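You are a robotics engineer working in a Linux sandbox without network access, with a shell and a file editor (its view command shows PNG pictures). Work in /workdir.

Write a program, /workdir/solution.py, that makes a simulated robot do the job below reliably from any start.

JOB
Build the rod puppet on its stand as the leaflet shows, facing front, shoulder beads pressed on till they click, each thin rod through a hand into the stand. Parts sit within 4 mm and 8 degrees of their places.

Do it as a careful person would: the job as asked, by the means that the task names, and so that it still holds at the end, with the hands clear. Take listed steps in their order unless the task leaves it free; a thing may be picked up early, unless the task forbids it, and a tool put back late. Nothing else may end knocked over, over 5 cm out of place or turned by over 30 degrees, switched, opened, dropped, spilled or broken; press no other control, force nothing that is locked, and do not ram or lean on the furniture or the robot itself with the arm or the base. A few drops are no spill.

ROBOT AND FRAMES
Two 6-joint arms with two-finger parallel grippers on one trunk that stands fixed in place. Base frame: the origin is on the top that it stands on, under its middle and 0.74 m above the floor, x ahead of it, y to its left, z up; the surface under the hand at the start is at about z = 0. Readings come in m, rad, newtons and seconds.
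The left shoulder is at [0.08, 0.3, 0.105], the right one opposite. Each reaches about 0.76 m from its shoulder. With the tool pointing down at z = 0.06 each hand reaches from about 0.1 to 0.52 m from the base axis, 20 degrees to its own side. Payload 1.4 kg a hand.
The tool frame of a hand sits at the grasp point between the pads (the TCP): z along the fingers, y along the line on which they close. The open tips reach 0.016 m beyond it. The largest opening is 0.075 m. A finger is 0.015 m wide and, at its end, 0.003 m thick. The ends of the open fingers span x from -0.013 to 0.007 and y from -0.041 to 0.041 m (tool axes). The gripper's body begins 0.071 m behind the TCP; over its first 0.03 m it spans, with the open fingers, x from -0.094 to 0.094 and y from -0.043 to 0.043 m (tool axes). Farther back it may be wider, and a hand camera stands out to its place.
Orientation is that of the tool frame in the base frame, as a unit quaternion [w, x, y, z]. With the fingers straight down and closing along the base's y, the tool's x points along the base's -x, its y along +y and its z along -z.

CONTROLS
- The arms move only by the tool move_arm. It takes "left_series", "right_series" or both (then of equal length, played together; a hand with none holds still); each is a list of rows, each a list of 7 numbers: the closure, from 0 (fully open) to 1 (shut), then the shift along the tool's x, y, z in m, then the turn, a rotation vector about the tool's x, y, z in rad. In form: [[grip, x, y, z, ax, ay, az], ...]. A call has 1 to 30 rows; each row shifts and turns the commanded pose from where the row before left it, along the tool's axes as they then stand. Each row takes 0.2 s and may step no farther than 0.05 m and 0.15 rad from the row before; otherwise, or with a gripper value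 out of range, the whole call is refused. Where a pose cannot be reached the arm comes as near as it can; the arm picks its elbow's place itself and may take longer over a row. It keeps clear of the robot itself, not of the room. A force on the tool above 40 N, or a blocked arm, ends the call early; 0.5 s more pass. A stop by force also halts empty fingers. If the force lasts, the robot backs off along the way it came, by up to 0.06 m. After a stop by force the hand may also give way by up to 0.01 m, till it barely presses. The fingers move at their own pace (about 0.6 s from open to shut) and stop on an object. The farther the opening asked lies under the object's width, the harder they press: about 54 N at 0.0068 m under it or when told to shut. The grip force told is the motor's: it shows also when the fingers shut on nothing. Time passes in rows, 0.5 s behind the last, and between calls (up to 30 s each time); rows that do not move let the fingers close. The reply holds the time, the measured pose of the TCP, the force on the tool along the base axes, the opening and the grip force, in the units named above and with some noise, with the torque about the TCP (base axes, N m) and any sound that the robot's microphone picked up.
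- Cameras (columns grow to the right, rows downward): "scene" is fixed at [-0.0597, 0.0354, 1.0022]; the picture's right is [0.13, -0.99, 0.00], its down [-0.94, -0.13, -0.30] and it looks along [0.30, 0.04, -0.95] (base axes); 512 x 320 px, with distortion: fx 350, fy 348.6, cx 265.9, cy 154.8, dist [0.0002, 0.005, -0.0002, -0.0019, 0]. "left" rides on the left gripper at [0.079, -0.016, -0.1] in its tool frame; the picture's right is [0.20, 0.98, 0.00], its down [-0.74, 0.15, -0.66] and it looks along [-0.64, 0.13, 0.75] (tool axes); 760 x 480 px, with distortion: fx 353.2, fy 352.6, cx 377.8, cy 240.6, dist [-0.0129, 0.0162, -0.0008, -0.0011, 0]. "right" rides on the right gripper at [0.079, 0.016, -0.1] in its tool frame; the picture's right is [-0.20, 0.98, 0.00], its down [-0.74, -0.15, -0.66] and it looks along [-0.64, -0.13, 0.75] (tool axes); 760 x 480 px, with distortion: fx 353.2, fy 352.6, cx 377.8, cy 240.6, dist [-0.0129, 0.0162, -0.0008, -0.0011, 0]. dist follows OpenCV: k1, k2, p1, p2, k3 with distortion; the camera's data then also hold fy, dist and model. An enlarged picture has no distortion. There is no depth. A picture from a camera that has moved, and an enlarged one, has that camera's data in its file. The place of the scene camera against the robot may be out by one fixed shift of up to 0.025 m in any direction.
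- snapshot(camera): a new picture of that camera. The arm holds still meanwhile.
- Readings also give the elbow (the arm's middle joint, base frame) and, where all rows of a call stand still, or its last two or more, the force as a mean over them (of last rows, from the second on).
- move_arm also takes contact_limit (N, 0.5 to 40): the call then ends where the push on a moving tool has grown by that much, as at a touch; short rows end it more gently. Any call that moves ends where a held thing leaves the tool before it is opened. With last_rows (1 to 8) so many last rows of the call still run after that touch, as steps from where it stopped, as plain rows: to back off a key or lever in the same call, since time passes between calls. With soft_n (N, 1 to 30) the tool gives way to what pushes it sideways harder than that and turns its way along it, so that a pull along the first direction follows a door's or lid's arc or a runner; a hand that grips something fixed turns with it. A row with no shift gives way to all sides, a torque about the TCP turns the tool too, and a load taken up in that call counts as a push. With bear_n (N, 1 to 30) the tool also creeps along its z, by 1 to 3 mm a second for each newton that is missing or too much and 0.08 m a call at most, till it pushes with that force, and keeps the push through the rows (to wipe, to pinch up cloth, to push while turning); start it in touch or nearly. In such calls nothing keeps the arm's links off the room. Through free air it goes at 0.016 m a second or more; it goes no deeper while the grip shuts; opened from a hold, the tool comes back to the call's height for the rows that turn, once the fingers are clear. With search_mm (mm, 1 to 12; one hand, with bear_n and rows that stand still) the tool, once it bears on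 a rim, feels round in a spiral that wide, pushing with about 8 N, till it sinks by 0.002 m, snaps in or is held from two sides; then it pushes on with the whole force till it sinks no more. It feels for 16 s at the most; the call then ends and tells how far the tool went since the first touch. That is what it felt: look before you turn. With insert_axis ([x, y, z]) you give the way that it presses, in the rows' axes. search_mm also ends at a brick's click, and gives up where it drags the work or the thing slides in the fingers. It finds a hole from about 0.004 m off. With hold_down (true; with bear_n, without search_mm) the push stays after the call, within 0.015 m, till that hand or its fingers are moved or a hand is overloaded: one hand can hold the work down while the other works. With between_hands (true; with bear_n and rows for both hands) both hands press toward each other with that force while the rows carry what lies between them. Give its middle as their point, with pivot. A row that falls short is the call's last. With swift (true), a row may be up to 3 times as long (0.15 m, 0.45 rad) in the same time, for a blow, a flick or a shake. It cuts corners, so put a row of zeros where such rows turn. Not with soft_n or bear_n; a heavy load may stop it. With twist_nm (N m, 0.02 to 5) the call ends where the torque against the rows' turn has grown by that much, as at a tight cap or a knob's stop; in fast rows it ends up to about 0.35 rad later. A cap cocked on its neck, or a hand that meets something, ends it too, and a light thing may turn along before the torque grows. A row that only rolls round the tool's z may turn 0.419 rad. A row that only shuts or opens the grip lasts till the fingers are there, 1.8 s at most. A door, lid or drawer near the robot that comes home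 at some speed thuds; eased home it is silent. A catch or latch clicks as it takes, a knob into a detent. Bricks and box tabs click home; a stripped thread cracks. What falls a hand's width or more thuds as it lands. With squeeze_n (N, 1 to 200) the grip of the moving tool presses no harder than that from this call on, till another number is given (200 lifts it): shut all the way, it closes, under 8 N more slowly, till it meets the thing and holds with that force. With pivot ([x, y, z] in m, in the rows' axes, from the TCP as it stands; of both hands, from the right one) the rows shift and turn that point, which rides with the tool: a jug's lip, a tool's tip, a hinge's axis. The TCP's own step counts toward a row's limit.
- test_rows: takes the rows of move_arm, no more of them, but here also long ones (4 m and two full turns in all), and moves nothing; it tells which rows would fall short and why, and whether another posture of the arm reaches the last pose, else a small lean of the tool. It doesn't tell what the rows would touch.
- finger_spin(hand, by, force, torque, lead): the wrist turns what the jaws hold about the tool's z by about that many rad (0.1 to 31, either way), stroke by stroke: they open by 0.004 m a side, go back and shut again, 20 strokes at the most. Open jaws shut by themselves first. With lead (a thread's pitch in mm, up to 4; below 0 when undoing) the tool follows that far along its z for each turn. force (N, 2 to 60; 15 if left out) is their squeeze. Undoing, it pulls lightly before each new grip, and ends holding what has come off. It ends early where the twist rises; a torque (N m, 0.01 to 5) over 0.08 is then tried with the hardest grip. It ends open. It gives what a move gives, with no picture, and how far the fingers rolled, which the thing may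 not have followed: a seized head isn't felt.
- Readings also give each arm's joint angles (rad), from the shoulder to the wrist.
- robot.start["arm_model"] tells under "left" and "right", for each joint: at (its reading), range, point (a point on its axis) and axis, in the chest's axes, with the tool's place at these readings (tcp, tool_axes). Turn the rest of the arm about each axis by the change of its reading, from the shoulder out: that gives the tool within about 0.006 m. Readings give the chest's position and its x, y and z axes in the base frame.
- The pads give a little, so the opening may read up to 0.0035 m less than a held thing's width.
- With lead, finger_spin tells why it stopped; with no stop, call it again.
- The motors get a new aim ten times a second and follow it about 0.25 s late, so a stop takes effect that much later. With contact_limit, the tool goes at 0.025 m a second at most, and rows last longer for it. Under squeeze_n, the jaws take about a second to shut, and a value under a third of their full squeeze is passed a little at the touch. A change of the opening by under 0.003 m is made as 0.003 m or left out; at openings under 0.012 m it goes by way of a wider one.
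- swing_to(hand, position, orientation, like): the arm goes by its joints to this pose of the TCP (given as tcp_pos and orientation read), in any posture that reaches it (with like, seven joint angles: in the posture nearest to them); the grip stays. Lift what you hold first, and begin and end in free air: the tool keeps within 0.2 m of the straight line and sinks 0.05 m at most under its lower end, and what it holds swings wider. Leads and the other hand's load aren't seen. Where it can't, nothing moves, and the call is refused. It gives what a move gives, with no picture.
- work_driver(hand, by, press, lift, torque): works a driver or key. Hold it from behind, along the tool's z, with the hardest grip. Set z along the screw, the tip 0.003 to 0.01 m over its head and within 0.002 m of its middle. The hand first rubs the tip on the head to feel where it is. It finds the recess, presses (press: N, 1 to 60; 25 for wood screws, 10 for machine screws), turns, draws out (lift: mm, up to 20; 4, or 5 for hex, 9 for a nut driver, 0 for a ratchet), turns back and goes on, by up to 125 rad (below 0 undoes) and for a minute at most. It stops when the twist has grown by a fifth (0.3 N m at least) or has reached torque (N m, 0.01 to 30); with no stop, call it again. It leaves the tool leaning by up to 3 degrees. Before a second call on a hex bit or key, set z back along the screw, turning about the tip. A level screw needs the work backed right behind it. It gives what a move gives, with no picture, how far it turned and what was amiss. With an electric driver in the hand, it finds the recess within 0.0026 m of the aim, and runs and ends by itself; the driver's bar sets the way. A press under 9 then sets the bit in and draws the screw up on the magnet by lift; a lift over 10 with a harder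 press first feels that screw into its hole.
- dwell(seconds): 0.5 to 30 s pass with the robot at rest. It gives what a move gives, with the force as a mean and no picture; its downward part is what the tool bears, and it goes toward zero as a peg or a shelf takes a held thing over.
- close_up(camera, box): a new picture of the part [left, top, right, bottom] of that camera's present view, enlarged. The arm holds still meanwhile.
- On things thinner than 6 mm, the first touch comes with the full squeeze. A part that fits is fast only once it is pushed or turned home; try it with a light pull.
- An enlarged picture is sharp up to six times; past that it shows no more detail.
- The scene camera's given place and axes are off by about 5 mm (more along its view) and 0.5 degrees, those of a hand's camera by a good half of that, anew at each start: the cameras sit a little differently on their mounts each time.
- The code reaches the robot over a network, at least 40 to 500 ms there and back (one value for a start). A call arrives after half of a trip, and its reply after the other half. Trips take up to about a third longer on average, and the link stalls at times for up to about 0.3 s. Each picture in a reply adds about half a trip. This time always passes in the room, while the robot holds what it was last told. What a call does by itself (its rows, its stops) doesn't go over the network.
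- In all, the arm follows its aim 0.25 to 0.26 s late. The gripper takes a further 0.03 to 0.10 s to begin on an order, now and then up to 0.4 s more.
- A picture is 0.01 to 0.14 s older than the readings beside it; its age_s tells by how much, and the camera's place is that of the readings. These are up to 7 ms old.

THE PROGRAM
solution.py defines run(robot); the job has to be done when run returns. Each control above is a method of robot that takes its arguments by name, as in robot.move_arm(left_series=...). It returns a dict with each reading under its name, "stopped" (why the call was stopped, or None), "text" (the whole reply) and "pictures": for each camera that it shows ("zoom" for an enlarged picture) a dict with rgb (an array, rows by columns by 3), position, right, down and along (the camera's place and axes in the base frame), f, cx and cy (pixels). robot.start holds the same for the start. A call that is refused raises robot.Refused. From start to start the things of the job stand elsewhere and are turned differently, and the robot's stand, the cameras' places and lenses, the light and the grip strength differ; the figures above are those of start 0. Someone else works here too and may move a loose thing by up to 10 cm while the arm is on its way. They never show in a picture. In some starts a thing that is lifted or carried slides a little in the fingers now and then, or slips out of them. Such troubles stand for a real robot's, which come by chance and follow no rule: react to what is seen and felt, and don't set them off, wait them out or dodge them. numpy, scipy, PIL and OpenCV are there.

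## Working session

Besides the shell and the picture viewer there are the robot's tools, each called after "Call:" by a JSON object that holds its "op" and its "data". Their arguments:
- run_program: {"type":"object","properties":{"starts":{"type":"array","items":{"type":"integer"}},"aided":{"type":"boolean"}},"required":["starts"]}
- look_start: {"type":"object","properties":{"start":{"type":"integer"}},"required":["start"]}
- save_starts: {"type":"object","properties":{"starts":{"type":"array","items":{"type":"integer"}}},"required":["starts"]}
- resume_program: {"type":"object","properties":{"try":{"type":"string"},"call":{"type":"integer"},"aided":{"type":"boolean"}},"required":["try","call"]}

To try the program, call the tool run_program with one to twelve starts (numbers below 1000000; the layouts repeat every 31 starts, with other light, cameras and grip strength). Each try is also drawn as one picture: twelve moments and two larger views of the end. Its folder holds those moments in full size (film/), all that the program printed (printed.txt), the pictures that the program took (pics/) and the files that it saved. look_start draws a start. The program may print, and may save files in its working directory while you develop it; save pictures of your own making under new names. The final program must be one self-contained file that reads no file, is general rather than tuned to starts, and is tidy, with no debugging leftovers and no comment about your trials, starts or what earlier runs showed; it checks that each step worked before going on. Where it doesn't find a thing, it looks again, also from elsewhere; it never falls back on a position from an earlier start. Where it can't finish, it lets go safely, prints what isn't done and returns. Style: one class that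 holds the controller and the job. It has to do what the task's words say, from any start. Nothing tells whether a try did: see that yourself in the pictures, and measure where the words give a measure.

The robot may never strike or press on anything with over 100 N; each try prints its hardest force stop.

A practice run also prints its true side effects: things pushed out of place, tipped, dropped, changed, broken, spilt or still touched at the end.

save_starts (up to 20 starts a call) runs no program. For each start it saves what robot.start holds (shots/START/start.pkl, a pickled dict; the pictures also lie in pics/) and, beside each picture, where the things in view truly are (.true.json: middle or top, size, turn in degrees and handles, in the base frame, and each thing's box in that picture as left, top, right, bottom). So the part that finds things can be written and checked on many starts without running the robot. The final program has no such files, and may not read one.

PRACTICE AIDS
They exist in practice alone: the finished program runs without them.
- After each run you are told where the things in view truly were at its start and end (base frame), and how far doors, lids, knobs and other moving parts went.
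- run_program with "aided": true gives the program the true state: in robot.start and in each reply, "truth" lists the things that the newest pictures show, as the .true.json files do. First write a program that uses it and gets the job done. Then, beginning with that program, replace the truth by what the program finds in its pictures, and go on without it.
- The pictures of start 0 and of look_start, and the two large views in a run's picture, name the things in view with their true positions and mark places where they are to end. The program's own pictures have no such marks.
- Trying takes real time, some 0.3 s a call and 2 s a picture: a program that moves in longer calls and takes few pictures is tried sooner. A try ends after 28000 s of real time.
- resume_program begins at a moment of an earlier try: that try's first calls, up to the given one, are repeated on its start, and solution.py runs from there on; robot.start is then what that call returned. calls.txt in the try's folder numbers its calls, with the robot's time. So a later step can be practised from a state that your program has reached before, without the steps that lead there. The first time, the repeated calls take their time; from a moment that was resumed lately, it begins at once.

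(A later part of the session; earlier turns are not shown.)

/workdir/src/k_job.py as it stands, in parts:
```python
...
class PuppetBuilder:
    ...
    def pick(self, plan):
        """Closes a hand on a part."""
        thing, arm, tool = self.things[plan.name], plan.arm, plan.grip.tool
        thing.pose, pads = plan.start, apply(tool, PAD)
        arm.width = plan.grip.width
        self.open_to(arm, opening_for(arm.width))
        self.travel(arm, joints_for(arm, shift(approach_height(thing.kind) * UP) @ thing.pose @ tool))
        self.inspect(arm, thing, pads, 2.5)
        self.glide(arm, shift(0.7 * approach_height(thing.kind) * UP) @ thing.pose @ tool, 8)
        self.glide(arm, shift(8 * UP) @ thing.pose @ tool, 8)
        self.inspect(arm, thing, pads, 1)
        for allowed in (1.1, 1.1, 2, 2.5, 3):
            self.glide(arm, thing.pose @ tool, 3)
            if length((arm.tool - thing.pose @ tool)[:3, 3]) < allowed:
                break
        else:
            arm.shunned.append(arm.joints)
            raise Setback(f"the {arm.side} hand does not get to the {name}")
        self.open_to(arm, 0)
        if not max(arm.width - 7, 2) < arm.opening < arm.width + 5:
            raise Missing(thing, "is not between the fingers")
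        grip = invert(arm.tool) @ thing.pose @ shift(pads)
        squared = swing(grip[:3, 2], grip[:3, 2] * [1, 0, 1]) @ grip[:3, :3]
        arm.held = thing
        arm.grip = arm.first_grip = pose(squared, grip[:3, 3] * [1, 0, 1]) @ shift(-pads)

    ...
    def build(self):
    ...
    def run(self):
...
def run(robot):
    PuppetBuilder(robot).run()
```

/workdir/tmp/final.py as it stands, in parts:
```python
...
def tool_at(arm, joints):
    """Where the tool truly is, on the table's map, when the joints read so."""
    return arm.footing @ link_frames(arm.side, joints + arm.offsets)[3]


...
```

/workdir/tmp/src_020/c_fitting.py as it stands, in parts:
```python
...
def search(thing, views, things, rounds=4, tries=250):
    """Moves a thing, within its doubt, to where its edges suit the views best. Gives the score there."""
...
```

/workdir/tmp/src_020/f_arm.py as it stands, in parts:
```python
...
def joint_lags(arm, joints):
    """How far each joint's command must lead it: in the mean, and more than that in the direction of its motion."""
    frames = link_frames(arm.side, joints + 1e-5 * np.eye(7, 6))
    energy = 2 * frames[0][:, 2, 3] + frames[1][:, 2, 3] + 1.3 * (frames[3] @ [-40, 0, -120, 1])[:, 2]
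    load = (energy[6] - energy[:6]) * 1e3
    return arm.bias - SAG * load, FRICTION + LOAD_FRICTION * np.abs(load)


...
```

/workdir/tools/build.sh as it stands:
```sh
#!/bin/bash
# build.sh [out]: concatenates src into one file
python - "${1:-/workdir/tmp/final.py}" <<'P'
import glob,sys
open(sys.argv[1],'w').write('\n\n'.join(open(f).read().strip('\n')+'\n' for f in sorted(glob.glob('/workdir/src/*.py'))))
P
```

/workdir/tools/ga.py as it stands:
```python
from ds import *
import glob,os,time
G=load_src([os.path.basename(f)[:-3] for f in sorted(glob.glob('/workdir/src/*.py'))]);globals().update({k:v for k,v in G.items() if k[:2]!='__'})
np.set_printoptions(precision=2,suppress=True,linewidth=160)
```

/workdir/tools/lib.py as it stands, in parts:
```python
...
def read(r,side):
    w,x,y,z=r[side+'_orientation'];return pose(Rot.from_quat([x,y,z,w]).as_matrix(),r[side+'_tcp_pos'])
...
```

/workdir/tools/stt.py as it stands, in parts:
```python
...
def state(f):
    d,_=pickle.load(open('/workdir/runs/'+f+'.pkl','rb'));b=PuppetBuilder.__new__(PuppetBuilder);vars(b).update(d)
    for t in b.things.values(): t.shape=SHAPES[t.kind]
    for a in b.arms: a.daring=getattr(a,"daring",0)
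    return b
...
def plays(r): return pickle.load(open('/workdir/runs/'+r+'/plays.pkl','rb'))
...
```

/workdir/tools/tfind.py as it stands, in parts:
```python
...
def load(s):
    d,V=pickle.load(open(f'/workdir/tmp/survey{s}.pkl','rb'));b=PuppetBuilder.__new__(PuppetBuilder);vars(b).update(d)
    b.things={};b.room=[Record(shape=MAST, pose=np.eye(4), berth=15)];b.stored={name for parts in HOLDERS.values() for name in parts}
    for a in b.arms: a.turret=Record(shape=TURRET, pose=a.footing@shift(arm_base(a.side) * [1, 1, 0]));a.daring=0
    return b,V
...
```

```bash
cd /workdir; cat tools/stt.py; cat src/f_arm.py src/g_planning.py
```

```text
from ga import *
def state(f):
    d,_=pickle.load(open('/workdir/runs/'+f+'.pkl','rb'));b=PuppetBuilder.__new__(PuppetBuilder);vars(b).update(d)
    for t in b.things.values(): t.shape=SHAPES[t.kind]
    for a in b.arms: a.daring=getattr(a,"daring",0)
    return b
def tilt(T): return np.degrees(np.arcsin(T[2,0]))
def plays(r): return pickle.load(open('/workdir/runs/'+r+'/plays.pkl','rb'))
np.set_printoptions(precision=2,suppress=True,linewidth=170)
# ---------------------------------------------------------------- the arms

# Joints, as counted here: azimuth, shoulder, elbow, wrist pitch, wrist yaw, roll.
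SIDES = {"left": 1, "right": -1}
JOINT_LOW = np.array([-2.5, -1.53, 0.45, -1.53, -1.53, -2.05])
JOINT_HIGH = np.array([2.5, 2.05, 3.0, 1.53, 1.53, 2.05])
UPPER_ARM, FOREARM, FOREARM_BEND, WRIST = 264.0, 252.24, 0.24017, 74.3
WRIST_TO_TOOL = np.array([44.0, 0.0, 166.0])
STIFFNESS = np.array([80, 80, 80, 10, 10, 10]) * 1e3
FRICTION = np.array([2.8, 8.5, 0.2, 10.2, 9.0, 6.8]) * 1e-3
LOAD_FRICTION = np.array([0, 1.33, 2.5, 6.0, 8.0, 0]) * 1e-3
SAG = np.array([0, 0.5, 0.65, 1.0, 11.0, 0]) * 1e-3
STOPPING_ERROR = np.array([1.4, 1.8, 2.4, 3.0, 2.2, 2.2]) * 1e-3
WIDEST = 75.0
FINGERTIP = np.array([6.5, 1.5, 16.0])
PAD = np.array([1.0, 0.0, 9.0])
# Sections through a finger: z, least x, thickness. Its edge on the camera's side is at x = 7.5.
FINGER = np.array([(16, -6, 3.4), (-10, -28, 7.2), (-17, -35, 8.5), (-41, -62, 18), (-56, -95, 24), (-68, -95, 24)])


def arm_base(side):
    return np.array([60.0, 300.0 * SIDES[side], 105.0])


def joint_turn(angles, axis, then=(0, 0, 0)):
    """Poses that turn by the angles about x, y or z and then step along the turned axes."""
    frames = np.tile(np.eye(4), (*np.shape(angles), 1, 1))
    i, j = (axis + 1) % 3, (axis + 2) % 3
    frames[..., i, i] = frames[..., j, j] = np.cos(angles)
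    frames[..., j, i], frames[..., i, j] = np.sin(angles), -np.sin(angles)
    frames[..., :3, 3] = frames[..., :3, :3] @ np.asarray(then, float)
    return frames


def link_frames(side, joints):
    """Frames at the elbow, at the forearm's end, at the wrist's middle and at the tool."""
    q = np.moveaxis(joints, -1, 0)
    elbow = shift(arm_base(side)) @ joint_turn(q[0], 2, (20, 0, 0)) @ joint_turn(q[1], 1, UPPER_ARM * UP)
    forearm = elbow @ joint_turn(q[2] - FOREARM_BEND, 1, FOREARM * UP)
    wrist = forearm @ joint_turn(q[3] + FOREARM_BEND, 1, WRIST * UP)
    return elbow, forearm, wrist, wrist @ joint_turn(-q[4], 0) @ joint_turn(q[5], 2, WRIST_TO_TOOL)


def solve_joints(side, tools):
    """The joint angles for tool poses; not a number where they are out of reach."""
    wrist = tools[..., :3, 3] - tools[..., :3, :3] @ WRIST_TO_TOOL - arm_base(side)
    azimuth = np.arctan2(wrist[..., 1], wrist[..., 0])
    turn = joint_turn(-azimuth, 2) @ tools
    slant = np.arctan2(turn[..., 0, 2], turn[..., 2, 2]) % (2 * np.pi)
    out, up = length(wrist[..., :2]) - 20 - WRIST * np.sin(slant), wrist[..., 2] - WRIST * np.cos(slant)
    with np.errstate(invalid="ignore"):
        bend = np.arccos((out ** 2 + up ** 2 - UPPER_ARM ** 2 - FOREARM ** 2) / (2 * UPPER_ARM * FOREARM))
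    shoulder = np.arctan2(out, up) - np.arctan2(FOREARM * np.sin(bend), UPPER_ARM + FOREARM * np.cos(bend))
    return np.stack([azimuth, shoulder, bend + FOREARM_BEND, slant - shoulder - bend - FOREARM_BEND,
                     np.arcsin(np.clip(turn[..., 1, 2], -1, 1)), np.arctan2(turn[..., 1, 0], turn[..., 1, 1])], -1)


def joint_room(joints):
    """How far the tightest joint is from its limit."""
    return np.nan_to_num(np.minimum(joints - JOINT_LOW, JOINT_HIGH - joints), nan=-1).min(-1)


def tool_at(arm, joints):
    """Where the tool truly is, on the table's map, when the joints read so."""
    return arm.footing @ link_frames(arm.side, joints + arm.offsets)[3]


def joints_for(arm, tools):
    return solve_joints(arm.side, invert(arm.footing) @ tools) - arm.offsets


def point_slopes(arm, joints, point):
    """How a point of the tool shifts and turns, along the map's axes, as each joint turns: a column to a joint."""
    frames = tool_at(arm, joints + 1e-5 * np.eye(7, 6)) @ shift(point)
    turns = Rotation.from_matrix(frames[:6, :3, :3] @ frames[6, :3, :3].T).as_rotvec()
    return np.c_[frames[:6, :3, 3] - frames[6, :3, 3], turns].T / 1e-5


def joint_lags(arm, joints):
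    """How far each joint's command must lead it: in the mean, and more than that in the direction of its motion."""
    frames = link_frames(arm.side, joints + 1e-5 * np.eye(7, 6))
    energy = 2 * frames[0][:, 2, 3] + frames[1][:, 2, 3] + 1.3 * (frames[3] @ [-40, 0, -120, 1])[:, 2]
    load = (energy[6] - energy[:6]) * 1e3
    return arm.bias - SAG * load, FRICTION + LOAD_FRICTION * np.abs(load)


def sparing_change(arm, change, point):
    """A change of the joints that does much the same for a point of the tool, but leaves some of them stuck."""
    slopes = point_slopes(arm, arm.joints + change, point) * np.c_[[1, 1, 0.5, 60, 60, 40]]
    sets = np.array(list(itertools.product([0, 1], repeat=6)))
    options = np.linalg.pinv(slopes * sets[:, None]) @ slopes @ change
    errors = length((options - change) @ slopes.T) ** 2 + sets @ (length(slopes.T) * STOPPING_ERROR) ** 2
    return options[errors.argmin()]


def calibrate(arm):
    """Fits an arm's footing, joint offsets and camera mount to its located views. Gives the weighted errors."""
    spread = np.r_[15, 15, 4, np.full(3, 0.02), np.full(6, 0.05), np.full(3, arm.mount_spread), np.full(3, 0.006)]
    joints, unseen, weights = (np.array(column) for column in zip(*(
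        (s.joints, invert(s.pose), np.linalg.cholesky(np.linalg.inv(s.doubt + doubt_of(0.4, 0.12))).T) for s in arm.sightings)))

    def errors(values):
        arm.calibration, actual, foot = values, values * spread, shift(arm_base(arm.side) * [1, 1, 0])
        arm.footing = foot @ from_step(actual[:6]) @ invert(foot)
        arm.offsets, arm.mount = actual[6:12], arm.given_mount @ from_step(actual[12:])
        gaps = unseen @ tool_at(arm, joints) @ arm.mount
        gaps = np.c_[gaps[:, :3, 3], Rotation.from_matrix(gaps[:, :3, :3]).as_rotvec()]
        return np.r_[(weights @ gaps[..., None]).ravel(), values]

    return errors(least_squares(errors, arm.calibration, loss="soft_l1", f_scale=2, ftol=1e-4).x)


def find_fingertips(views, mount, opening):
    """The camera's mount, shifted so that the open fingers' tips lie where its views show them, or None."""
    view = Record(**{**vars(views[0]), "pose": mount})
    tips = np.array([(FINGERTIP + [0, opening / 2, 0]) * [1, side, 1] for side in (-1, 1)])
    found = []
    for tip in tips:
        ahead = unit(project(view, tip) - project(view, tip - 10 * UP))
        steps = np.arange(-40, 40, 0.25)
        grid = project(view, tip) + steps[:, None, None] * ahead + steps[:, None] * ahead[::-1] * [1, -1]
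        redness = np.percentile([sample(v.rgb, grid).astype(float) @ [1, 0, -1] for v in views], 75, axis=0)
        blobs = ndimage.label(redness < (np.percentile(redness[:40], 8) + np.median(redness[-100:])) / 2)[0]
        rows, columns = np.nonzero(blobs == 1 + np.bincount(blobs[0], minlength=2)[1:].argmax())
        if not len(rows):
            return None
        found.append(grid[rows.max(), int(round(columns[rows > rows.max() - 10].mean()))])

    def errors(offset):
        view.pose = shift(offset) @ mount
        return (project(view, tips) - found).ravel()

    result = least_squares(errors, np.zeros(3))
    return shift(result.x) @ mount if np.abs(result.fun).max() < 2.5 and length(result.x) < 14 else None
# ---------------------------------------------------------------- keeping clear

def beads_along(start, end, radius, count):
    return [(*place, radius) for place in np.linspace(start, end, count)]


# Balls (x, y, z, radius) that cover the links, in the frames that link_frames gives.
LINK_BALLS = [np.array(balls) for balls in (
    beads_along((0, 0, -150), (0, 0, -50), 45, 3) + [(0, 0, 0, 55)],
    beads_along((-45, 0, -215), (-8, 0, -50), 48, 4) + [(0, 0, 0, 48)],
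    [(-15, 0, -35, 45), (-25, 0, 0, 48)],
    [ball for y in (-35, -12, 12, 35) for ball in beads_along((-84, y, -78), (-6, y, -78), 18, 4)]
    + beads_along((-44, 0, -115), (-44, 0, -185), 36, 3) + [(-84, 0, -102, 20)] + beads_along((0, 0, -124), (64, 0, -118), 15, 4))]


def finger_balls():
    balls = []
    for z in (14, 10, 5, -1, -8, -16, -25, -35, -46, -58):
        least, thickness = (np.interp(-z, -FINGER[:, 0], column) for column in FINGER.T[1:])
        radius = thickness / 2
        balls += beads_along((least + radius, radius, z), (7.5 - radius, radius, z), radius, 4 if z > 0 else 6)
    return np.array(balls)


FINGER_BALLS = finger_balls()


def hand_balls(side, opening):
    finger = FINGER_BALLS + [0, opening / 2, 0, 0]
    return np.r_[finger, finger * [1, -1, 1, 1], LINK_BALLS[3], [(87, -17 * SIDES[side], -114, 23)]]


def thing_balls(thing):
    points = line_points(thing.shape, np.array([500.0, 0, 0]), 9)[0]
    return points[np.unique(points // 7, axis=0, return_index=True)[1]]


@functools.lru_cache(64)
def hand_shape(side, opening):
    fingers = [block([(x, way * (opening / 2 + y), z) for z, least, thick in FINGER[first:last] for x in (least, 7.5)
                      for y in (0, thick)], GREY) for way in (-1, 1) for first, last in ((0, 3), (2, 4), (3, 6))]
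    camera = -17 * SIDES[side]
    return shape(lathe([(29, -90, GREY), (29, -200, GREY), (0, -200)], (-44, 0, 0))
                 + limb((-16, 0, -125), (85, camera, -120), 9, 9, [(0, GREY)]),
                 [*fingers, box((-96, 7), (-48, 48), (-90, -61), GREY), box((-95, -72), (-20, 20), (-111, -90), GREY),
                  box((76, 100), (camera - 13, camera + 13), (-127, -109), GREY)])


LINK_SHAPES = [shape([cone for *at, radius in balls for cone in ball(at, radius - 4, GREY)]) for balls in LINK_BALLS[:3]]
TURRET = shape(lathe([(58, 0, GREY), (45, 20, GREY), (58, 110, GREY), (40, 160, GREY), (0, 160)]))
MAST = shape(lathe([(58, 0, GREY), (58, 15, GREY), (35, 60, GREY), (35, 1000)]))


def arm_things(arm, joints, opening):
    """An arm as things that hide, or stand in the way of, others. The last is its hand."""
    frames = link_frames(arm.side, joints + arm.offsets)
    return [Record(shape=form, pose=arm.footing @ frame, berth=12)
            for form, frame in zip([*LINK_SHAPES, hand_shape(arm.side, round(opening))], frames)]


def clearance(centres, radii, things, enough):
    """For each row of balls, the least gap to the things and to the table, counted up to what is enough."""
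    gaps = np.minimum((centres[..., 2] - radii).min(1), enough)
    for thing in things:
        sizes = radii + getattr(thing, "berth", 0)
        squares = ((centres - apply(thing.pose, thing.shape.middle)) ** 2).sum(2)
        rows, columns = np.nonzero(squares < (thing.shape.radius + sizes + enough) ** 2)
        if len(rows):
            found = gap_to_shape(thing.shape, apply(invert(thing.pose), centres[rows, columns]))
            np.minimum.at(gaps, rows, found - sizes[columns])
    return gaps


def own_gap(side, joints, centres, radii):
    """For each posture, how far the hand's balls keep from the zones about the robot that it will not enter."""
    elbow, _, wrist, tool = link_frames(side, joints)
    gaps = length(wrist[:, :2, 3] - arm_base(side)[:2]) - 58
    zones = [(shift(arm_base(foot) * [-1, -1, 0]) @ tool, (0, -71, 0), (0, 71, 38), 30) for foot in SIDES]
    for frames, low, high, berth in [*zones, (invert(elbow) @ tool, -UPPER_ARM * UP, 0, 37)]:
        local = apply_each(frames, centres)
        gaps = np.minimum(gaps, (length(local - np.clip(local, low, high)) - radii).min(1) - berth)
    return gaps


def arm_clearance(arm, joints, opening, things, enough, load=(), flare=0.0):
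    """The least gap of an arm, and of its load's points (tool frame), in each posture.

    With a flare, the arm counts as thicker by that share of the distance from its fingertips."""
    hand = np.r_[hand_balls(arm.side, 0), np.c_[np.reshape(load, (-1, 3)), np.ones(len(load))]]
    finger = np.r_[np.repeat([1, -1], len(FINGER_BALLS)), np.zeros(len(hand) - 2 * len(FINGER_BALLS))]
    opened = hand[:, :3] + np.outer(opening, finger)[..., None] * [0, 0.5, 0]
    frames = arm.footing @ np.array(link_frames(arm.side, joints + arm.offsets))
    centres = np.concatenate(list(map(apply_each, frames, [*(balls[:, :3] for balls in LINK_BALLS[:3]), opened])), 1)
    radii = np.r_[np.concatenate(LINK_BALLS[:3])[:, 3] + 200 * flare,
                  hand[:, 3] + flare * np.maximum(length((hand[:, :3] - PAD)[:, ::2]) - 10, 0)]
    own = own_gap(arm.side, joints, opened, hand[:, 3] + 16 * np.abs(finger) * (hand[:, 2] < -10))
    return np.minimum(clearance(centres, radii, things, enough), own + arm.daring - 110 * flare)


JOINT_LEVER = np.array([400, 400, 350, 250, 200, 130])


def between(start, end, stride):
    """Postures from just after the start to the end, such that no point moves much more than a stride."""
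    count = int(np.ceil(max(length((end - start) * JOINT_LEVER) / stride, 1)))
    return np.linspace(start, end, count + 1)[1:]


def find_way(start, goal, gap_of, wanted):
    """Postures that lead from start to goal with a good gap to everything, or None."""
    ends = np.array([start, goal])
    end_gaps = gap_of(ends, wanted)

    def free_steps(a, b):
        path = between(a, b, 12)
        needed = (end_gaps - 3 + 0.12 * length((path[:, None] - ends) * JOINT_LEVER)).min(1)
        blocked = np.flatnonzero(gap_of(path, wanted) < np.minimum(needed, wanted - 3))
        return (path[:max(blocked[0] - 1, 0)], False) if len(blocked) else (path, True)

    def grow(tree, towards):
        branch = min(tree, key=lambda branch: length((branch[-1] - towards) * JOINT_LEVER))
        steps, arrived = free_steps(branch[-1], towards)
        if len(steps):
            tree.append([*branch, steps[-1]])
        return len(steps), arrived

    if free_steps(start, goal)[1]:
        return [goal]
    chance, trees, ways = np.random.default_rng(0), ([[start]], [[goal]]), []
    for turn in range(600):
        near = ends[turn % 2] + chance.random() ** 2 * (ends[1 - turn % 2] - ends[turn % 2])
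        near = near + (chance.normal(size=6) * 70 - [0, 90, 30, 0, 0, 0]) / JOINT_LEVER * chance.uniform(0.3, 1 + turn / 200)
        if grow(trees[turn % 2], np.clip(near, JOINT_LOW + 0.06, JOINT_HIGH - 0.06))[0]:
            if grow(trees[1 - turn % 2], trees[turn % 2][-1][-1])[1]:
                ways.append(trees[0][-1] + trees[1][-1][-2::-1])
        if len(ways) >= 3:
            break
    if not ways:
        return None
    way = min(ways, key=lambda way: length(np.diff(way, axis=0) * JOINT_LEVER).sum())
    short = [start]
    while len(way) > 1:
        way = way[next(k for k in range(len(way) - 1, 0, -1) if k == 1 or free_steps(way[0], way[k])[1]):]
        short.append(way[0])
    return short[1:]
```

```bash
cd /workdir; sed -i 's/hand does not get to the {name}/hand does not get to the {plan.name}/' src/k_job.py
cat > tools/undef.py <<'E'
"undefined or unused names in the built file"
import ast,sys,builtins,symtable,subprocess,re
subprocess.run(['/workdir/tools/build.sh'])
s=open('/workdir/tmp/final.py').read();top=symtable.symtable(s,'f','exec')
known={x.get_name() for x in top.get_symbols() if x.is_assigned() or x.is_imported() or x.is_namespace()}|set(dir(builtins))
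def walk(t):
    for x in t.get_symbols():
        if x.is_global() and x.is_referenced() and x.get_name() not in known: print('undefined',t.get_name(),x.get_name())
    for c in t.get_children(): walk(c)
walk(top);T=ast.parse(s)
for n in ast.walk(T):
    if isinstance(n,ast.FunctionDef):
        if len(re.findall(r'\b'+n.name+r'\b',s))<2: print('unused def',n.name)
        st={x.id for x in ast.walk(n) if isinstance(x,ast.Name) and isinstance(x.ctx,ast.Store)}|{a.arg for a in n.args.args};ld={x.id for x in ast.walk(n) if isinstance(x,ast.Name) and isinstance(x.ctx,ast.Load)}
        if st-ld-{'_','self'}: print('unused local',n.name,st-ld-{'_','self'})
for x in top.get_symbols():
    if len(re.findall(r'\b'+x.get_name()+r'\b',s))<2: print('unused',x.get_name())
ms={n.name for c in T.body if isinstance(c,ast.ClassDef) for n in c.body if isinstance(n,ast.FunctionDef)}
at={(n.attr,type(n.ctx).__name__) for n in ast.walk(T) if isinstance(n,ast.Attribute) and isinstance(n.value,ast.Name) and n.value.id=='self'}
print('self attrs unknown',{a for a,c in at if a not in ms and (a,'Store') not in at},'lines',s.count('\n'),'longest',max(map(len,s.split('\n'))))
E
python tools/undef.py
cat > tmp/a.py <<'E'
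import sys;sys.path.insert(0,'tools')
from stt import *
for r,st,a in(('022_start35','second_bead',411),('022_start39','collar',564)):
    b=state(r+'/state_a_'+st)
    for p in plays(r):
        if p['call']>=a:
            arm=[x for x in b.arms if x.side==p['side']][0]
            print(p['call'],tool_at(arm,p['q'])[:3,3],'cmd',tool_at(arm,p['P'][-1])[:3,3],'F',p['F'],'lag',(p['P'][-1]-p['q'])*1000,p['q'])
E
python tmp/a.py
```

```text
unused Exception
self attrs unknown set() lines 2277 longest 150
412 [  48.06 -442.13   48.24] cmd [  49.57 -441.72   46.14] F [-1.7, -1.6, 2.4] lag [  8.03 -10.37  12.96 -11.1    0.44  12.66] [-2.04 -0.59  2.51  1.14  0.41 -1.53]
413 [  44.82 -448.78   30.44] cmd [  50.34 -440.41   24.07] F [-1.0, -0.7, 4.6] lag [ 2.39  8.52 21.73 11.3   4.55  0.57] [-2.04 -0.57  2.57  1.03  0.41 -1.53]
416 [  43.35 -451.47   23.43] cmd [  51.3  -438.79   16.11] F [-2.8, -0.4, 3.9] lag [ 5.85  9.68 24.46 24.27  3.   12.11] [-2.04 -0.56  2.6   0.98  0.41 -1.53]
417 [  43.48 -450.98   23.37] cmd [  54.82 -434.43   17.03] F [-1.9, -3.1, 3.2] lag [-5.43 -1.22 27.29 49.44 18.63 -6.03] [-2.04 -0.56  2.6   0.98  0.41 -1.53]
418 [  43.06 -451.16   23.23] cmd [  54.87 -432.23   16.23] F [-1.6, -3.2, 4.5] lag [ 4.73  1.98 27.31 53.45  7.5  12.08] [-2.04 -0.56  2.6   0.98  0.41 -1.53]
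419 [  43.22 -450.68   21.71] cmd [  54.29 -435.81   19.46] F [2.9, -0.9, 1.1] lag [-4.74  7.24  8.2  63.46 21.19 -3.71] [-2.04 -0.54  2.6   0.98  0.41 -1.54]
420 [  43.46 -451.37   22.41] cmd [  55.65 -431.36   16.75] F [-4.5, -2.9, 1.8] lag [ 5.22 -7.93 25.87 60.99  6.14 24.68] [-2.04 -0.56  2.61  0.98  0.41 -1.54]
565 [488.77 281.82  38.96] cmd [505.29 279.72  48.02] F [-1.8, 0.0, 1.8] lag [-10.81  25.02 -56.57  -1.32  21.49 -12.96] [-0.02  0.27  1.95  0.33 -0.01  0.03]
566 [488.23 280.4   18.35] cmd [499.72 279.15  21.26] F [0.6, 0.8, 2.5] lag [ -7.2   26.71 -43.41   3.51  16.18 -11.37] [-0.03  0.31  1.99  0.27 -0.    0.03]
569 [487.53 281.31  16.89] cmd [498.82 279.01  12.99] F [-1.0, 0.3, 11.4] lag [ -5.    35.88 -23.55 -29.62   3.7  -10.8 ] [-0.03  0.3   2.    0.24 -0.    0.03]
570 [487.43 280.19  16.9 ] cmd [501.07 277.76  15.89] F [-8.7, 2.1, 4.7] lag [ -5.47  45.31 -55.38   4.75   3.01  -4.19] [-0.03  0.3   2.01  0.24 -0.    0.03]
571 [487.53 280.6   16.9 ] cmd [501.69 279.15  15.61] F [-7.1, 0.2, 5.9] lag [ -3.71  46.5  -55.01   1.45   4.13  -3.76] [-0.03  0.3   2.01  0.24 -0.    0.03]
572 [487.53 280.7   16.9 ] cmd [502.29 279.01  15.4 ] F [-7.6, 1.4, 6.4] lag [ -2.83  48.92 -57.48   1.59   3.06 -13.46] [-0.03  0.3   2.01  0.24 -0.    0.03]
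573 [487.53 280.29  16.9 ] cmd [502.83 277.57  15.18] F [-8.1, 0.7, 7.4] lag [ -1.52  51.26 -59.8    1.52  -8.73  -4.91] [-0.03  0.3   2.    0.24 -0.    0.03]
```

```bash
cd /workdir; cat > tmp/a.py <<'E'
import sys;sys.path.insert(0,'tools')
from stt import *
for r,st,a,z,side in(('022_start35','second_bead',400,420,'right'),('022_start39','collar',380,567,'left')):
    b=state(r+'/state_a_'+st)
    for p in plays(r):
        if z>=p['call']>=a and p['side']==side:
            arm=[x for x in b.arms if x.side==p['side']][0];arm.bias=np.zeros(6)
            print(p['call'],p['by'][-3:],'res',np.round((p['P'][-1]-p['q']-joint_lags(arm,p['q'])[0])*1000),'fr',np.round(joint_lags(arm,p['q'])[1]*1000),'F',p['F'])
    print(p['text'][:700].split('truth')[0])
E
python tmp/a.py; grep -n "swing" runs/022_start39/calls.txt | tail -8 | cut -c1-120
```

```text
400 ['mount', 'let_go', 'open_to'] res [-1.  0.  1.  1.  2. -1.] fr [ 3. 20. 16. 15.  9.  7.] F [0.9, 1.3, -0.3]
401 ['mount', 'let_go', 'glide'] res [  1.  24. -21.  19.  -2. -10.] fr [ 3. 20. 16. 15.  9.  7.] F [-5.0, -5.0, -5.1]
402 ['mount', 'let_go', 'glide'] res [ -0.  26. -21.  21.   2. -13.] fr [ 3. 20. 16. 15.  9.  7.] F [-5.2, -4.1, -4.9]
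406 ['park_both', 'travel', 'sweep'] res [-11.  -5.  14.  19.  -8.  -4.] fr [ 3. 10. 14. 15.  9.  7.] F [2.9, 0.4, 3.3]
408 ['fetch', 'pick', 'open_to'] res [-2. -2.  1. -2.  0. -3.] fr [ 3. 10. 14. 15.  9.  7.] F [0.7, 1.1, -0.9]
409 ['pick', 'travel', 'sweep'] res [ -8.  -6.  19. -14.  17.  -9.] fr [ 3.  9. 15. 11. 11.  7.] F [1.2, -2.6, 2.5]
412 ['fetch', 'pick', 'glide'] res [  8. -11.  17. -11.  -2.  13.] fr [ 3.  9. 15. 11. 11.  7.] F [-1.7, -1.6, 2.4]
413 ['fetch', 'pick', 'glide'] res [ 2.  8. 26. 11.  2.  1.] fr [ 3.  9. 15. 11. 11.  7.] F [-1.0, -0.7, 4.6]
416 ['fetch', 'pick', 'glide'] res [ 6. 10. 28. 24.  1. 12.] fr [ 3.  9. 15. 11. 11.  7.] F [-2.8, -0.4, 3.9]
417 ['fetch', 'pick', 'glide'] res [-5. -1. 31. 50. 17. -6.] fr [ 3.  9. 15. 11. 11.  7.] F [-1.9, -3.1, 3.2]
418 ['fetch', 'pick', 'glide'] res [ 5.  2. 31. 54.  5. 12.] fr [ 3.  9. 15. 11. 10.  7.] F [-1.6, -3.2, 4.5]
419 ['fetch', 'pick', 'glide'] res [-5.  7. 12. 64. 19. -4.] fr [ 3.  9. 15. 11. 11.  7.] F [2.9, -0.9, 1.1]
420 ['fetch', 'pick', 'glide'] res [ 5. -8. 30. 61.  4. 25.] fr [ 3.  9. 15. 11. 11.  7.] F [-4.5, -2.9, 1.8]
t: 733.8
left_tcp_pos: [0.1781, 0.4014, 0.2539]
left_orientation: [0.258, -0.329, 0.903, 0.095]
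left_contact_force: [0.8, 0.2, -0.4]
left_ft_torque: [0.01, -0.01, 0.03]
left_opening: 0.0448
left_gripper_force: 0.1
left_joint angles: [-0.709, -0.604, 0.0, 1.735, 1.454, 1.569, -0.009]
left_elbow: [-0.039, 0.215, 0.322]
right_tcp_pos: [0.0141, -0.4479, 0.0277]
right_orientation: [0.185, 0.229, 0.95, -0.102]
right_contact_force: [-4.5, -2.9, 1.8]
right_ft_torque: [0.04, -0.11, 0.14]
right_opening: 0.0304
right_gripper_force: 0.1
right_joint angles: [-2.04, -0.562, 0.0, 2.606, 0.977, 1.161, -1.541]
right_elbow: [0.1151, -0.1919, 0.3281]
right joints allow a turn about the tool's z of: [0.0, 0.0]

380 ['enter', 'carry', 'glide'] res [ 1. 22. 25. -0.  4. -3.] fr [ 3. 21. 15. 13. 12.  7.] F [3.6, 0.8, 7.8]
381 ['engage', 'carry', 'glide'] res [  1.  18. -15.  26.  17.   5.] fr [ 3. 21. 15. 13. 12.  7.] F [-6.8, 1.6, -4.6]
389 ['engage', 'carry', 'glide'] res [  5. -24.  23. -17. -16.   7.] fr [ 3. 21. 15. 13. 12.  7.] F [6.1, -1.8, 3.7]
390 ['engage', 'carry', 'glide'] res [  2.  -3.   4.  -1. -14.   9.] fr [ 3. 21. 15. 13. 12.  7.] F [-0.9, -0.3, -1.3]
391 ['enter', 'carry', 'glide'] res [ 3. 22.  0.  4. -0. -4.] fr [ 3. 21. 15. 13. 12.  7.] F [0.1, 1.0, 1.3]
392 ['enter', 'carry', 'glide'] res [  0. -22.  21. -17.   0.   1.] fr [ 3. 20. 15. 13. 12.  7.] F [6.3, -1.0, 3.1]
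393 ['lower', 'carry', 'glide'] res [  1. -19.  15. -15.  -1. -10.] fr [ 3. 20. 16. 13. 12.  7.] F [5.6, -1.6, 3.4]
394 ['lower', 'carry', 'glide'] res [  1.  25.   4.  -1. -14.  11.] fr [ 3. 20. 16. 13. 12.  7.] F [-3.8, 0.7, 1.2]
395 ['mount', 'let_go', 'open_to'] res [ 1. -2.  4. -2.  1.  4.] fr [ 3. 20. 16. 13. 12.  7.] F [3.5, -1.2, 2.4]
396 ['mount', 'let_go', 'glide'] res [  1.  23. -25.  22.   0.   7.] fr [ 3. 20. 16. 13. 12.  7.] F [-5.9, 0.0, -3.9]
397 ['mount', 'let_go', 'glide'] res [  1.  25. -24.  23.  -1.   5.] fr [ 3. 21. 15. 13. 12.  7.] F [-7.1, 0.7, -4.6]
401 ['park_both', 'travel', 'sweep'] res [12. -0. 11. 18.  8. -9.] fr [ 3. 10. 14. 15.  9.  7.] F [1.5, -0.9, 3.1]
471 ['observe', 'travel', 'sweep'] res [ -9.  10. -18. -16.  16.  12.] fr [ 3.  9. 14. 17. 10.  7.] F [-0.4, 3.2, -3.9]
493 ['park_both', 'travel', 'sweep'] res [-21.  -3.   3.   6.  -8. -46.] fr [ 3. 10. 14. 15.  9.  7.] F [1.4, -0.6, 3.0]
517 ['observe', 'travel', 'sweep'] res [-18.  19. -11. -36. -17. -11.] fr [ 3. 12. 15. 11. 13.  7.] F [-0.3, 0.2, 3.4]
537 ['park_both', 'travel', 'sweep'] res [-13.  -1. -33.  12.  10. -40.] fr [ 3. 10. 14. 15.  9.  7.] F [0.5, -1.2, -3.4]
561 ['fetch', 'pick', 'open_to'] res [-13.  -1.   2.  -1.   5. -14.] fr [ 3. 10. 14. 15.  9.  7.] F [2.9, -1.5, 2.1]
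562 ['pick', 'travel', 'sweep'] res [-10.  30. -39.   7.  19.  -8.] fr [ 3. 20. 16. 15.  9.  7.] F [0.0, 0.0, 2.7]
565 ['fetch', 'pick', 'glide'] res [-11.  30. -53.  -0.  22. -13.] fr [ 3. 21. 16. 15.  9.  7.] F [-1.8, 0.0, 1.8]
566 ['fetch', 'pick', 'glide'] res [ -7.  31. -40.   4.  16. -11.] fr [ 3. 21. 15. 15.  9.  7.] F [0.6, 0.8, 2.5]
t: 937.8
left_tcp_pos: [0.478, 0.2886, 0.013]
left_orientation: [0.292, 0.028, 0.956, -0.002]
left_contact_force: [-8.1, 0.7, 7.4]
left_ft_torque: [0.06, -0.09, 0.01]
left_opening: 0.0502
left_gripper_force: 0.1
left_joint angles: [0.028, 0.304, 0.0, 2.004, 0.243, 1.566, -0.028]
left_elbow: [0.159, 0.2969, 0.3571]
right_tcp_pos: [0.1965, -0.3739, 0.2484]
right_orientation: [0.26, 0.237, 0.934, -0.066]
right_contact_force: [1.0, 0.3, 2.9]
right_ft_torque: [-0.01, -0.05, 0.05]
right_opening: 0.0304
right_gripper_force: 0.0
right_joint angles: [-0.494, -0.607, 0.0, 1.758, 1.449, 1.573, 0.003]
right_elbow: [-0.0552, -0.238, 0.3221]
left joints allow a turn about the tool's z of: [2.094, -2.094]

400:400 675.1 s swing_to
420:420 708.0 s swing_to
448:448 750.4 s swing_to
467:467 775.8 s swing_to
494:494 823.8 s swing_to
513:513 850.1 s swing_to
538:538 886.6 s swing_to
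558:558 916.0 s swing_to
```

```bash
cd /workdir; cat > tmp/a.py <<'E'
import sys,glob,re;sys.path.insert(0,'tools')
from stt import *
D=[]
for f in sorted(glob.glob('runs/0[12]*_start*/plays.pkl')):
    for p in pickle.load(open(f,'rb')):
        if 'text' not in p: continue
        m=re.search(p['side']+r" joints allow a turn about the tool's z of: \[(.*?), (.*?)\]",p['text'])
        o=re.search(p['side']+r"_opening: (\S+)",p['text'])
        if m: D.append((f.split('/')[1],p['call'],p['side'],p['q'],float(m[1]),float(m[2]),1000*float(o[1]),p['P'][-1],p['by'][-2:]))
pickle.dump(D,open('tmp/rolls.pkl','wb'))
print(len(D))
n=0
for d in D:
    span=d[4]-d[5]
    if span<0.3: print(d[0],d[1],d[2],d[3],d[4],d[5],d[8])
import collections
print(collections.Counter(round(d[4]-d[5],1) for d in D).most_common(40))
E
python tmp/a.py | cut -c1-200 | tail -50
```

```text
15899
016_start4 59 left [-0.94 -1.12  2.59  1.3   0.97 -1.5 ] 0.175 0.0 ['travel', 'sweep']
016_start4 338 right [-2.2  -0.51  2.6   1.03  0.53 -1.73] 0.175 0.0 ['pick', 'glide']
016_start4 339 right [-2.19 -0.51  2.6   1.02  0.53 -1.72] 0.175 0.0 ['pick', 'glide']
017_start4 484 right [-2.19 -0.53  2.6   1.02  0.52 -1.71] 0.0 0.0 ['pick', 'glide']
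017_start4 485 right [-2.19 -0.53  2.6   1.03  0.52 -1.71] 0.175 0.0 ['pick', 'glide']
019_start13 264 left [-1.55 -0.21  2.61 -0.04  0.46 -0.47] 0.0 -0.175 ['pick', 'glide']
021_start33 368 right [0.13 0.24 1.57 1.58 0.15 0.45] 0.0 0.0 ['carry', 'glide']
022_start35 416 right [-2.04 -0.56  2.6   0.98  0.41 -1.53] 0.0 0.0 ['pick', 'glide']
022_start35 417 right [-2.04 -0.56  2.6   0.98  0.41 -1.53] 0.0 0.0 ['pick', 'glide']
022_start35 418 right [-2.04 -0.56  2.6   0.98  0.41 -1.53] 0.0 0.0 ['pick', 'glide']
022_start35 420 right [-2.04 -0.56  2.61  0.98  0.41 -1.54] 0.0 0.0 ['pick', 'glide']
[(4.2, 7720), (4.4, 2783), (4.0, 2726), (4.5, 581), (3.3, 459), (3.5, 301), (3.8, 212), (4.7, 150), (1.2, 124), (1.4, 119), (3.1, 100), (1.6, 99), (3.7, 93), (1.0, 73), (1.7, 52), (4.9, 48), (0.9, 44)
```

```bash
cd /workdir; cat > tmp/a.py <<'E'
import sys,glob,re;sys.path.insert(0,'tools')
from stt import *
D=pickle.load(open('tmp/rolls.pkl','rb'))
Q=np.array([d[3] for d in D]);print(Q.min(0),Q.max(0))
last=None
for d in D:
    if d[3][2]>2.56:
        k=(d[0],round(d[3][2],2))
        if k!=last: print(d[0],d[1],d[2][0],d[3],'cmd %.3f'%d[7][2],d[4],d[5])
        last=k
s=pickle.load(open('shots/0/start.pkl','rb'))
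print([(j['range']) for j in s['arm_model']['left']['joints']] if 'joints' in s['arm_model']['left'] else s['arm_model']['left'])
E
python tmp/a.py | cut -c1-900 | tail -70
```

```text
021_start42 137 l [-1.63 -0.59  2.58  0.93  1.06 -1.3 ] cmd 2.554 0.873 -0.698
021_start42 375 r [-0.49 -0.33  2.56  0.89  0.74 -1.48] cmd 2.573 0.873 -0.524
021_start42 378 r [-0.48 -0.32  2.58  0.85  0.74 -1.48] cmd 2.593 0.873 -0.524
021_start42 408 l [ 0.79 -0.82  2.72  0.38 -1.39 -1.83] cmd 2.755 4.189 -0.175
021_start42 705 r [ 0.68 -0.27  2.62 -0.55  0.48 -1.  ] cmd 2.642 3.142 -1.047
022_start31 465 l [-0.32 -0.35  2.56  0.9   0.62 -1.6 ] cmd 2.576 1.396 -0.349
022_start31 727 l [-1.21 -1.01  2.83  0.35  0.57 -1.33] cmd 2.846 3.84 -0.698
022_start32 49 l [ 0.3  -0.74  2.65  0.68 -0.73  1.35] cmd 2.665 0.524 -3.84
022_start32 52 l [ 0.22 -0.88  2.86  0.17 -0.47  1.45] cmd 2.881 0.524 -3.84
022_start32 55 l [ 0.43 -0.72  2.73  0.28 -0.77  1.14] cmd 2.703 0.873 -3.491
022_start32 629 l [-0.55 -0.99  2.88 -0.02 -0.73 -1.23] cmd 2.892 3.316 -0.698
022_start33 119 l [-0.77 -0.63  2.67 -0.33 -0.75 -1.85] cmd 2.686 3.84 -0.175
022_start35 115 l [ 0.23 -0.55  2.58  0.92 -1.04  1.36] cmd 2.597 0.524 -0.524
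022_start35 118 l [ 0.24 -0.54  2.6   0.89 -1.04  1.36] cmd 2.621 0.524 -0.524
022_start35 119 l [ 0.24 -0.53  2.61  0.89 -1.04  1.37] cmd 2.602 0.524 -0.524
022_start35 121 l [ 0.24 -0.54  2.56  0.95 -1.04  1.37] cmd 2.544 0.524 -0.524
022_start35 413 r [-2.04 -0.57  2.57  1.03  0.41 -1.53] cmd 2.597 0.873 -0.175
022_start35 416 r [-2.04 -0.56  2.6   0.98  0.41 -1.53] cmd 2.626 0.0 0.0
022_start35 420 r [-2.04 -0.56  2.61  0.98  0.41 -1.54] cmd 2.632 0.0 0.0
022_start36 519 l [-1.51 -0.39  2.58  0.87 -0.71  1.43] cmd 2.592 0.524 -0.349
022_start36 522 l [-1.51 -0.37  2.6   0.82 -0.71  1.43] cmd 2.614 0.524 -0.349
022_start36 525 l [-1.51 -0.4   2.56  0.88 -0.71  1.43] cmd 2.545 0.524 -0.873
022_start36 573 l [ 0.01 -0.73  2.71 -0.14 -1.28  1.54] cmd 2.728 0.524 -3.665
022_start38 50 l [-0.05 -0.23  2.82 -0.71  0.32  1.09] cmd 2.844 0.873 -3.142
022_start38 80 l [-0.43 -0.73  2.76  0.21 -0.65 -0.86] cmd 2.775 3.142 -1.222
022_start38 158 l [-0.62 -0.54  2.58  1.21  0.86 -1.67] cmd 2.597 0.349 -0.349
022_start38 161 l [-0.64 -0.49  2.61  1.17  0.86 -1.7 ] cmd 2.625 0.349 -0.175
022_start38 162 l [-0.63 -0.46  2.68  1.07  0.87 -1.69] cmd 2.693 0.349 -0.349
022_start38 165 l [-0.64 -0.43  2.7   1.03  0.87 -1.71] cmd 2.713 0.349 -0.175
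022_start38 168 l [-0.64 -0.46  2.66  1.11  0.86 -1.71] cmd 2.642 0.349 -0.175
022_start38 169 l [-0.64 -0.49  2.62  1.17  0.86 -1.71] cmd 2.602 0.349 -0.175
022_start38 170 l [-0.63 -0.51  2.57  1.24  0.86 -1.7 ] cmd 2.547 0.698 -0.349
022_start38 610 l [ 0.34 -0.24  2.58  0.25 -1.13  1.92] cmd 2.593 0.0 -4.189
022_start38 613 l [ 0.55 -0.67  2.68  0.81 -1.4  -1.27] cmd 2.696 4.014 -0.698
022_start39 456 r [-0.77 -0.42  2.63  0.75  0.7  -1.24] cmd 2.636 0.175 -0.698
022_start39 459 r [-0.77 -0.4   2.64  0.71  0.7  -1.25] cmd 2.657 0.175 -0.698
022_start39 463 r [-0.77 -0.43  2.6   0.78  0.7  -1.24] cmd 2.586 0.698 -0.698
022_start39 464 r [-0.77 -0.45  2.57  0.83  0.7  -1.24] cmd 2.546 0.698 -0.698
022_start40 246 r [ 0.16 -0.66  2.62  0.81  0.59 -0.92] cmd 2.641 0.175 -1.047
022_start40 249 r [ 0.17 -0.67  2.65  0.77  0.59 -0.92] cmd 2.664 0.175 -1.047
022_start40 253 r [ 0.16 -0.68  2.6   0.83  0.59 -0.92] cmd 2.582 0.175 -1.047
022_start41 155 l [ 0.07 -0.45  2.58  1.08 -0.85  1.67] cmd 2.589 0.349 -0.698
022_start41 156 l [ 0.07 -0.42  2.64  0.98 -0.85  1.66] cmd 2.655 0.349 -0.698
022_start41 159 l [ 0.08 -0.39  2.66  0.95 -0.85  1.67] cmd 2.674 0.349 -0.698
022_start41 161 l [ 0.06 -0.43  2.62  1.01 -0.85  1.65] cmd 2.603 0.349 -0.698
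022_start41 162 l [ 0.07 -0.45  2.58  1.08 -0.85  1.66] cmd 2.563 0.349 -0.698
022_start41 388 r [-1.23 -0.47  2.57  0.95  0.53 -1.33] cmd 2.584 0.524 -0.698
022_start41 391 r [-1.23 -0.47  2.6   0.92  0.53 -1.33] cmd 2.610 0.524 -0.698
022_start44 139 r [ 0.48 -0.96  2.68  0.31  0.62  1.62] cmd 2.696 0.349 -3.84
022_start44 173 l [-1.55 -0.22  2.59  0.02  0.47 -0.48] cmd 2.600 0.175 -0.175
022_start44 180 l [-1.55 -0.24  2.56  0.07  0.47 -0.49] cmd 2.537 0.873 -0.524
022_start44 394 r [-0.7  -0.55  2.6   1.1   0.53 -1.52] cmd 2.618 0.524 -0.349
022_start44 397 r [-0.69 -0.55  2.63  1.06  0.53 -1.51] cmd 2.646 0.524 -0.349
022_start44 399 r [-0.69 -0.57  2.59  1.12  0.53 -1.51] cmd 2.569 0.524 -0.349
022_start44 435 r [-0.4  -0.48  2.57  1.    0.53 -1.38] cmd 2.592 0.524 -0.524
022_start44 438 r [-0.4  -0.48  2.6   0.96  0.53 -1.38] cmd 2.619 0.524 -0.524
022_start45 90 l [-0.34 -0.69  2.79  0.17 -0.57 -1.06] cmd 2.809 3.491 -0.873
022_start45 120 l [ 0.46 -0.73  2.56  1.02  0.3  -0.71] cmd 2.556 0.175 -0.175
022_start45 145 l [-1.98 -0.59  2.58  0.96  1.03 -1.36] cmd 2.594 0.349 -0.698
022_start45 148 l [-1.99 -0.55  2.59  0.96  1.03 -1.4 ] cmd 2.604 0.349 -0.524
022_start45 157 r [ 0.17 -0.58  2.6  -0.05  1.01  1.62] cmd 2.609 0.349 -3.84
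022_start45 165 r [ 0.06 -1.1   2.87 -0.39  1.06  1.72] cmd 2.881 0.175 -3.491
022_start45 369 r [-0.37 -0.53  2.59  0.97 -0.53  1.35] cmd 2.609 0.524 -1.047
022_start45 372 r [-0.37 -0.51  2.62  0.94 -0.53  1.36] cmd 2.635 0.524 -1.047
022_start45 374 r [-0.37 -0.52  2.57  1.   -0.53  1.36] cmd 2.555 0.524 -1.047
022_start45 629 l [ 0.05 -0.54  2.67  0.26 -0.94  1.5 ] cmd 2.687 0.524 -3.84
022_start45 670 l [-0.16 -0.27  2.57  0.49 -1.09 -1.01] cmd 2.580 3.316 -1.047
022_start45 673 l [-0.06 -0.62  2.63  0.12 -1.09  1.24] cmd 2.643 0.698 -3.491
022_start65 592 r [-0.1  -0.56  2.59  0.65  1.   -1.37] cmd 2.608 3.84 -0.524
{'at': [0.01047, 0.43371, 0.0, 1.31755, 1.39661, 1.5598, 0.01431], 'range': [[-2.58309, 3.01942], [-1.53589, 2.05949], [0.0, 0.0], [0.03491, 3.05433], [-1.53589, 1.53589], [0.03491, 3.10669], [-2.05949, 2.05949]], 'point': [[0.06, 0.3, -0.0409], [0.08, 0.2998, 0.0], [0.08, 0.2998, 0.0], [0.1909, 0.2986, 0.2396], [0.4427, 0.296, 0.2547], [0.4817, 0.2956, 0.1804], [0.442, 0.2956, 0.1454]], 'axis': [[0.0, 0.0, -1.0], [0.0104, 0.9999, 0.0], [0.0, 0.0, 0.0], [0.0104, 0.9999, 0.0], [0.0104, 0.9999, 0.0], [0.9999, -0.0104, -0.0062], [0.0063, 0.011, 0.9999]], 'slides': [False, False, False, False, False, False, False], 'tcp': [0.3972, 0.294, 0.0146], 'tool_axes': [[-1.0, -0.0038, 0.0064], [-0.0039, 0.9999, -0.0109], [-0.0063, -0.011, -0.9999]]}
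```

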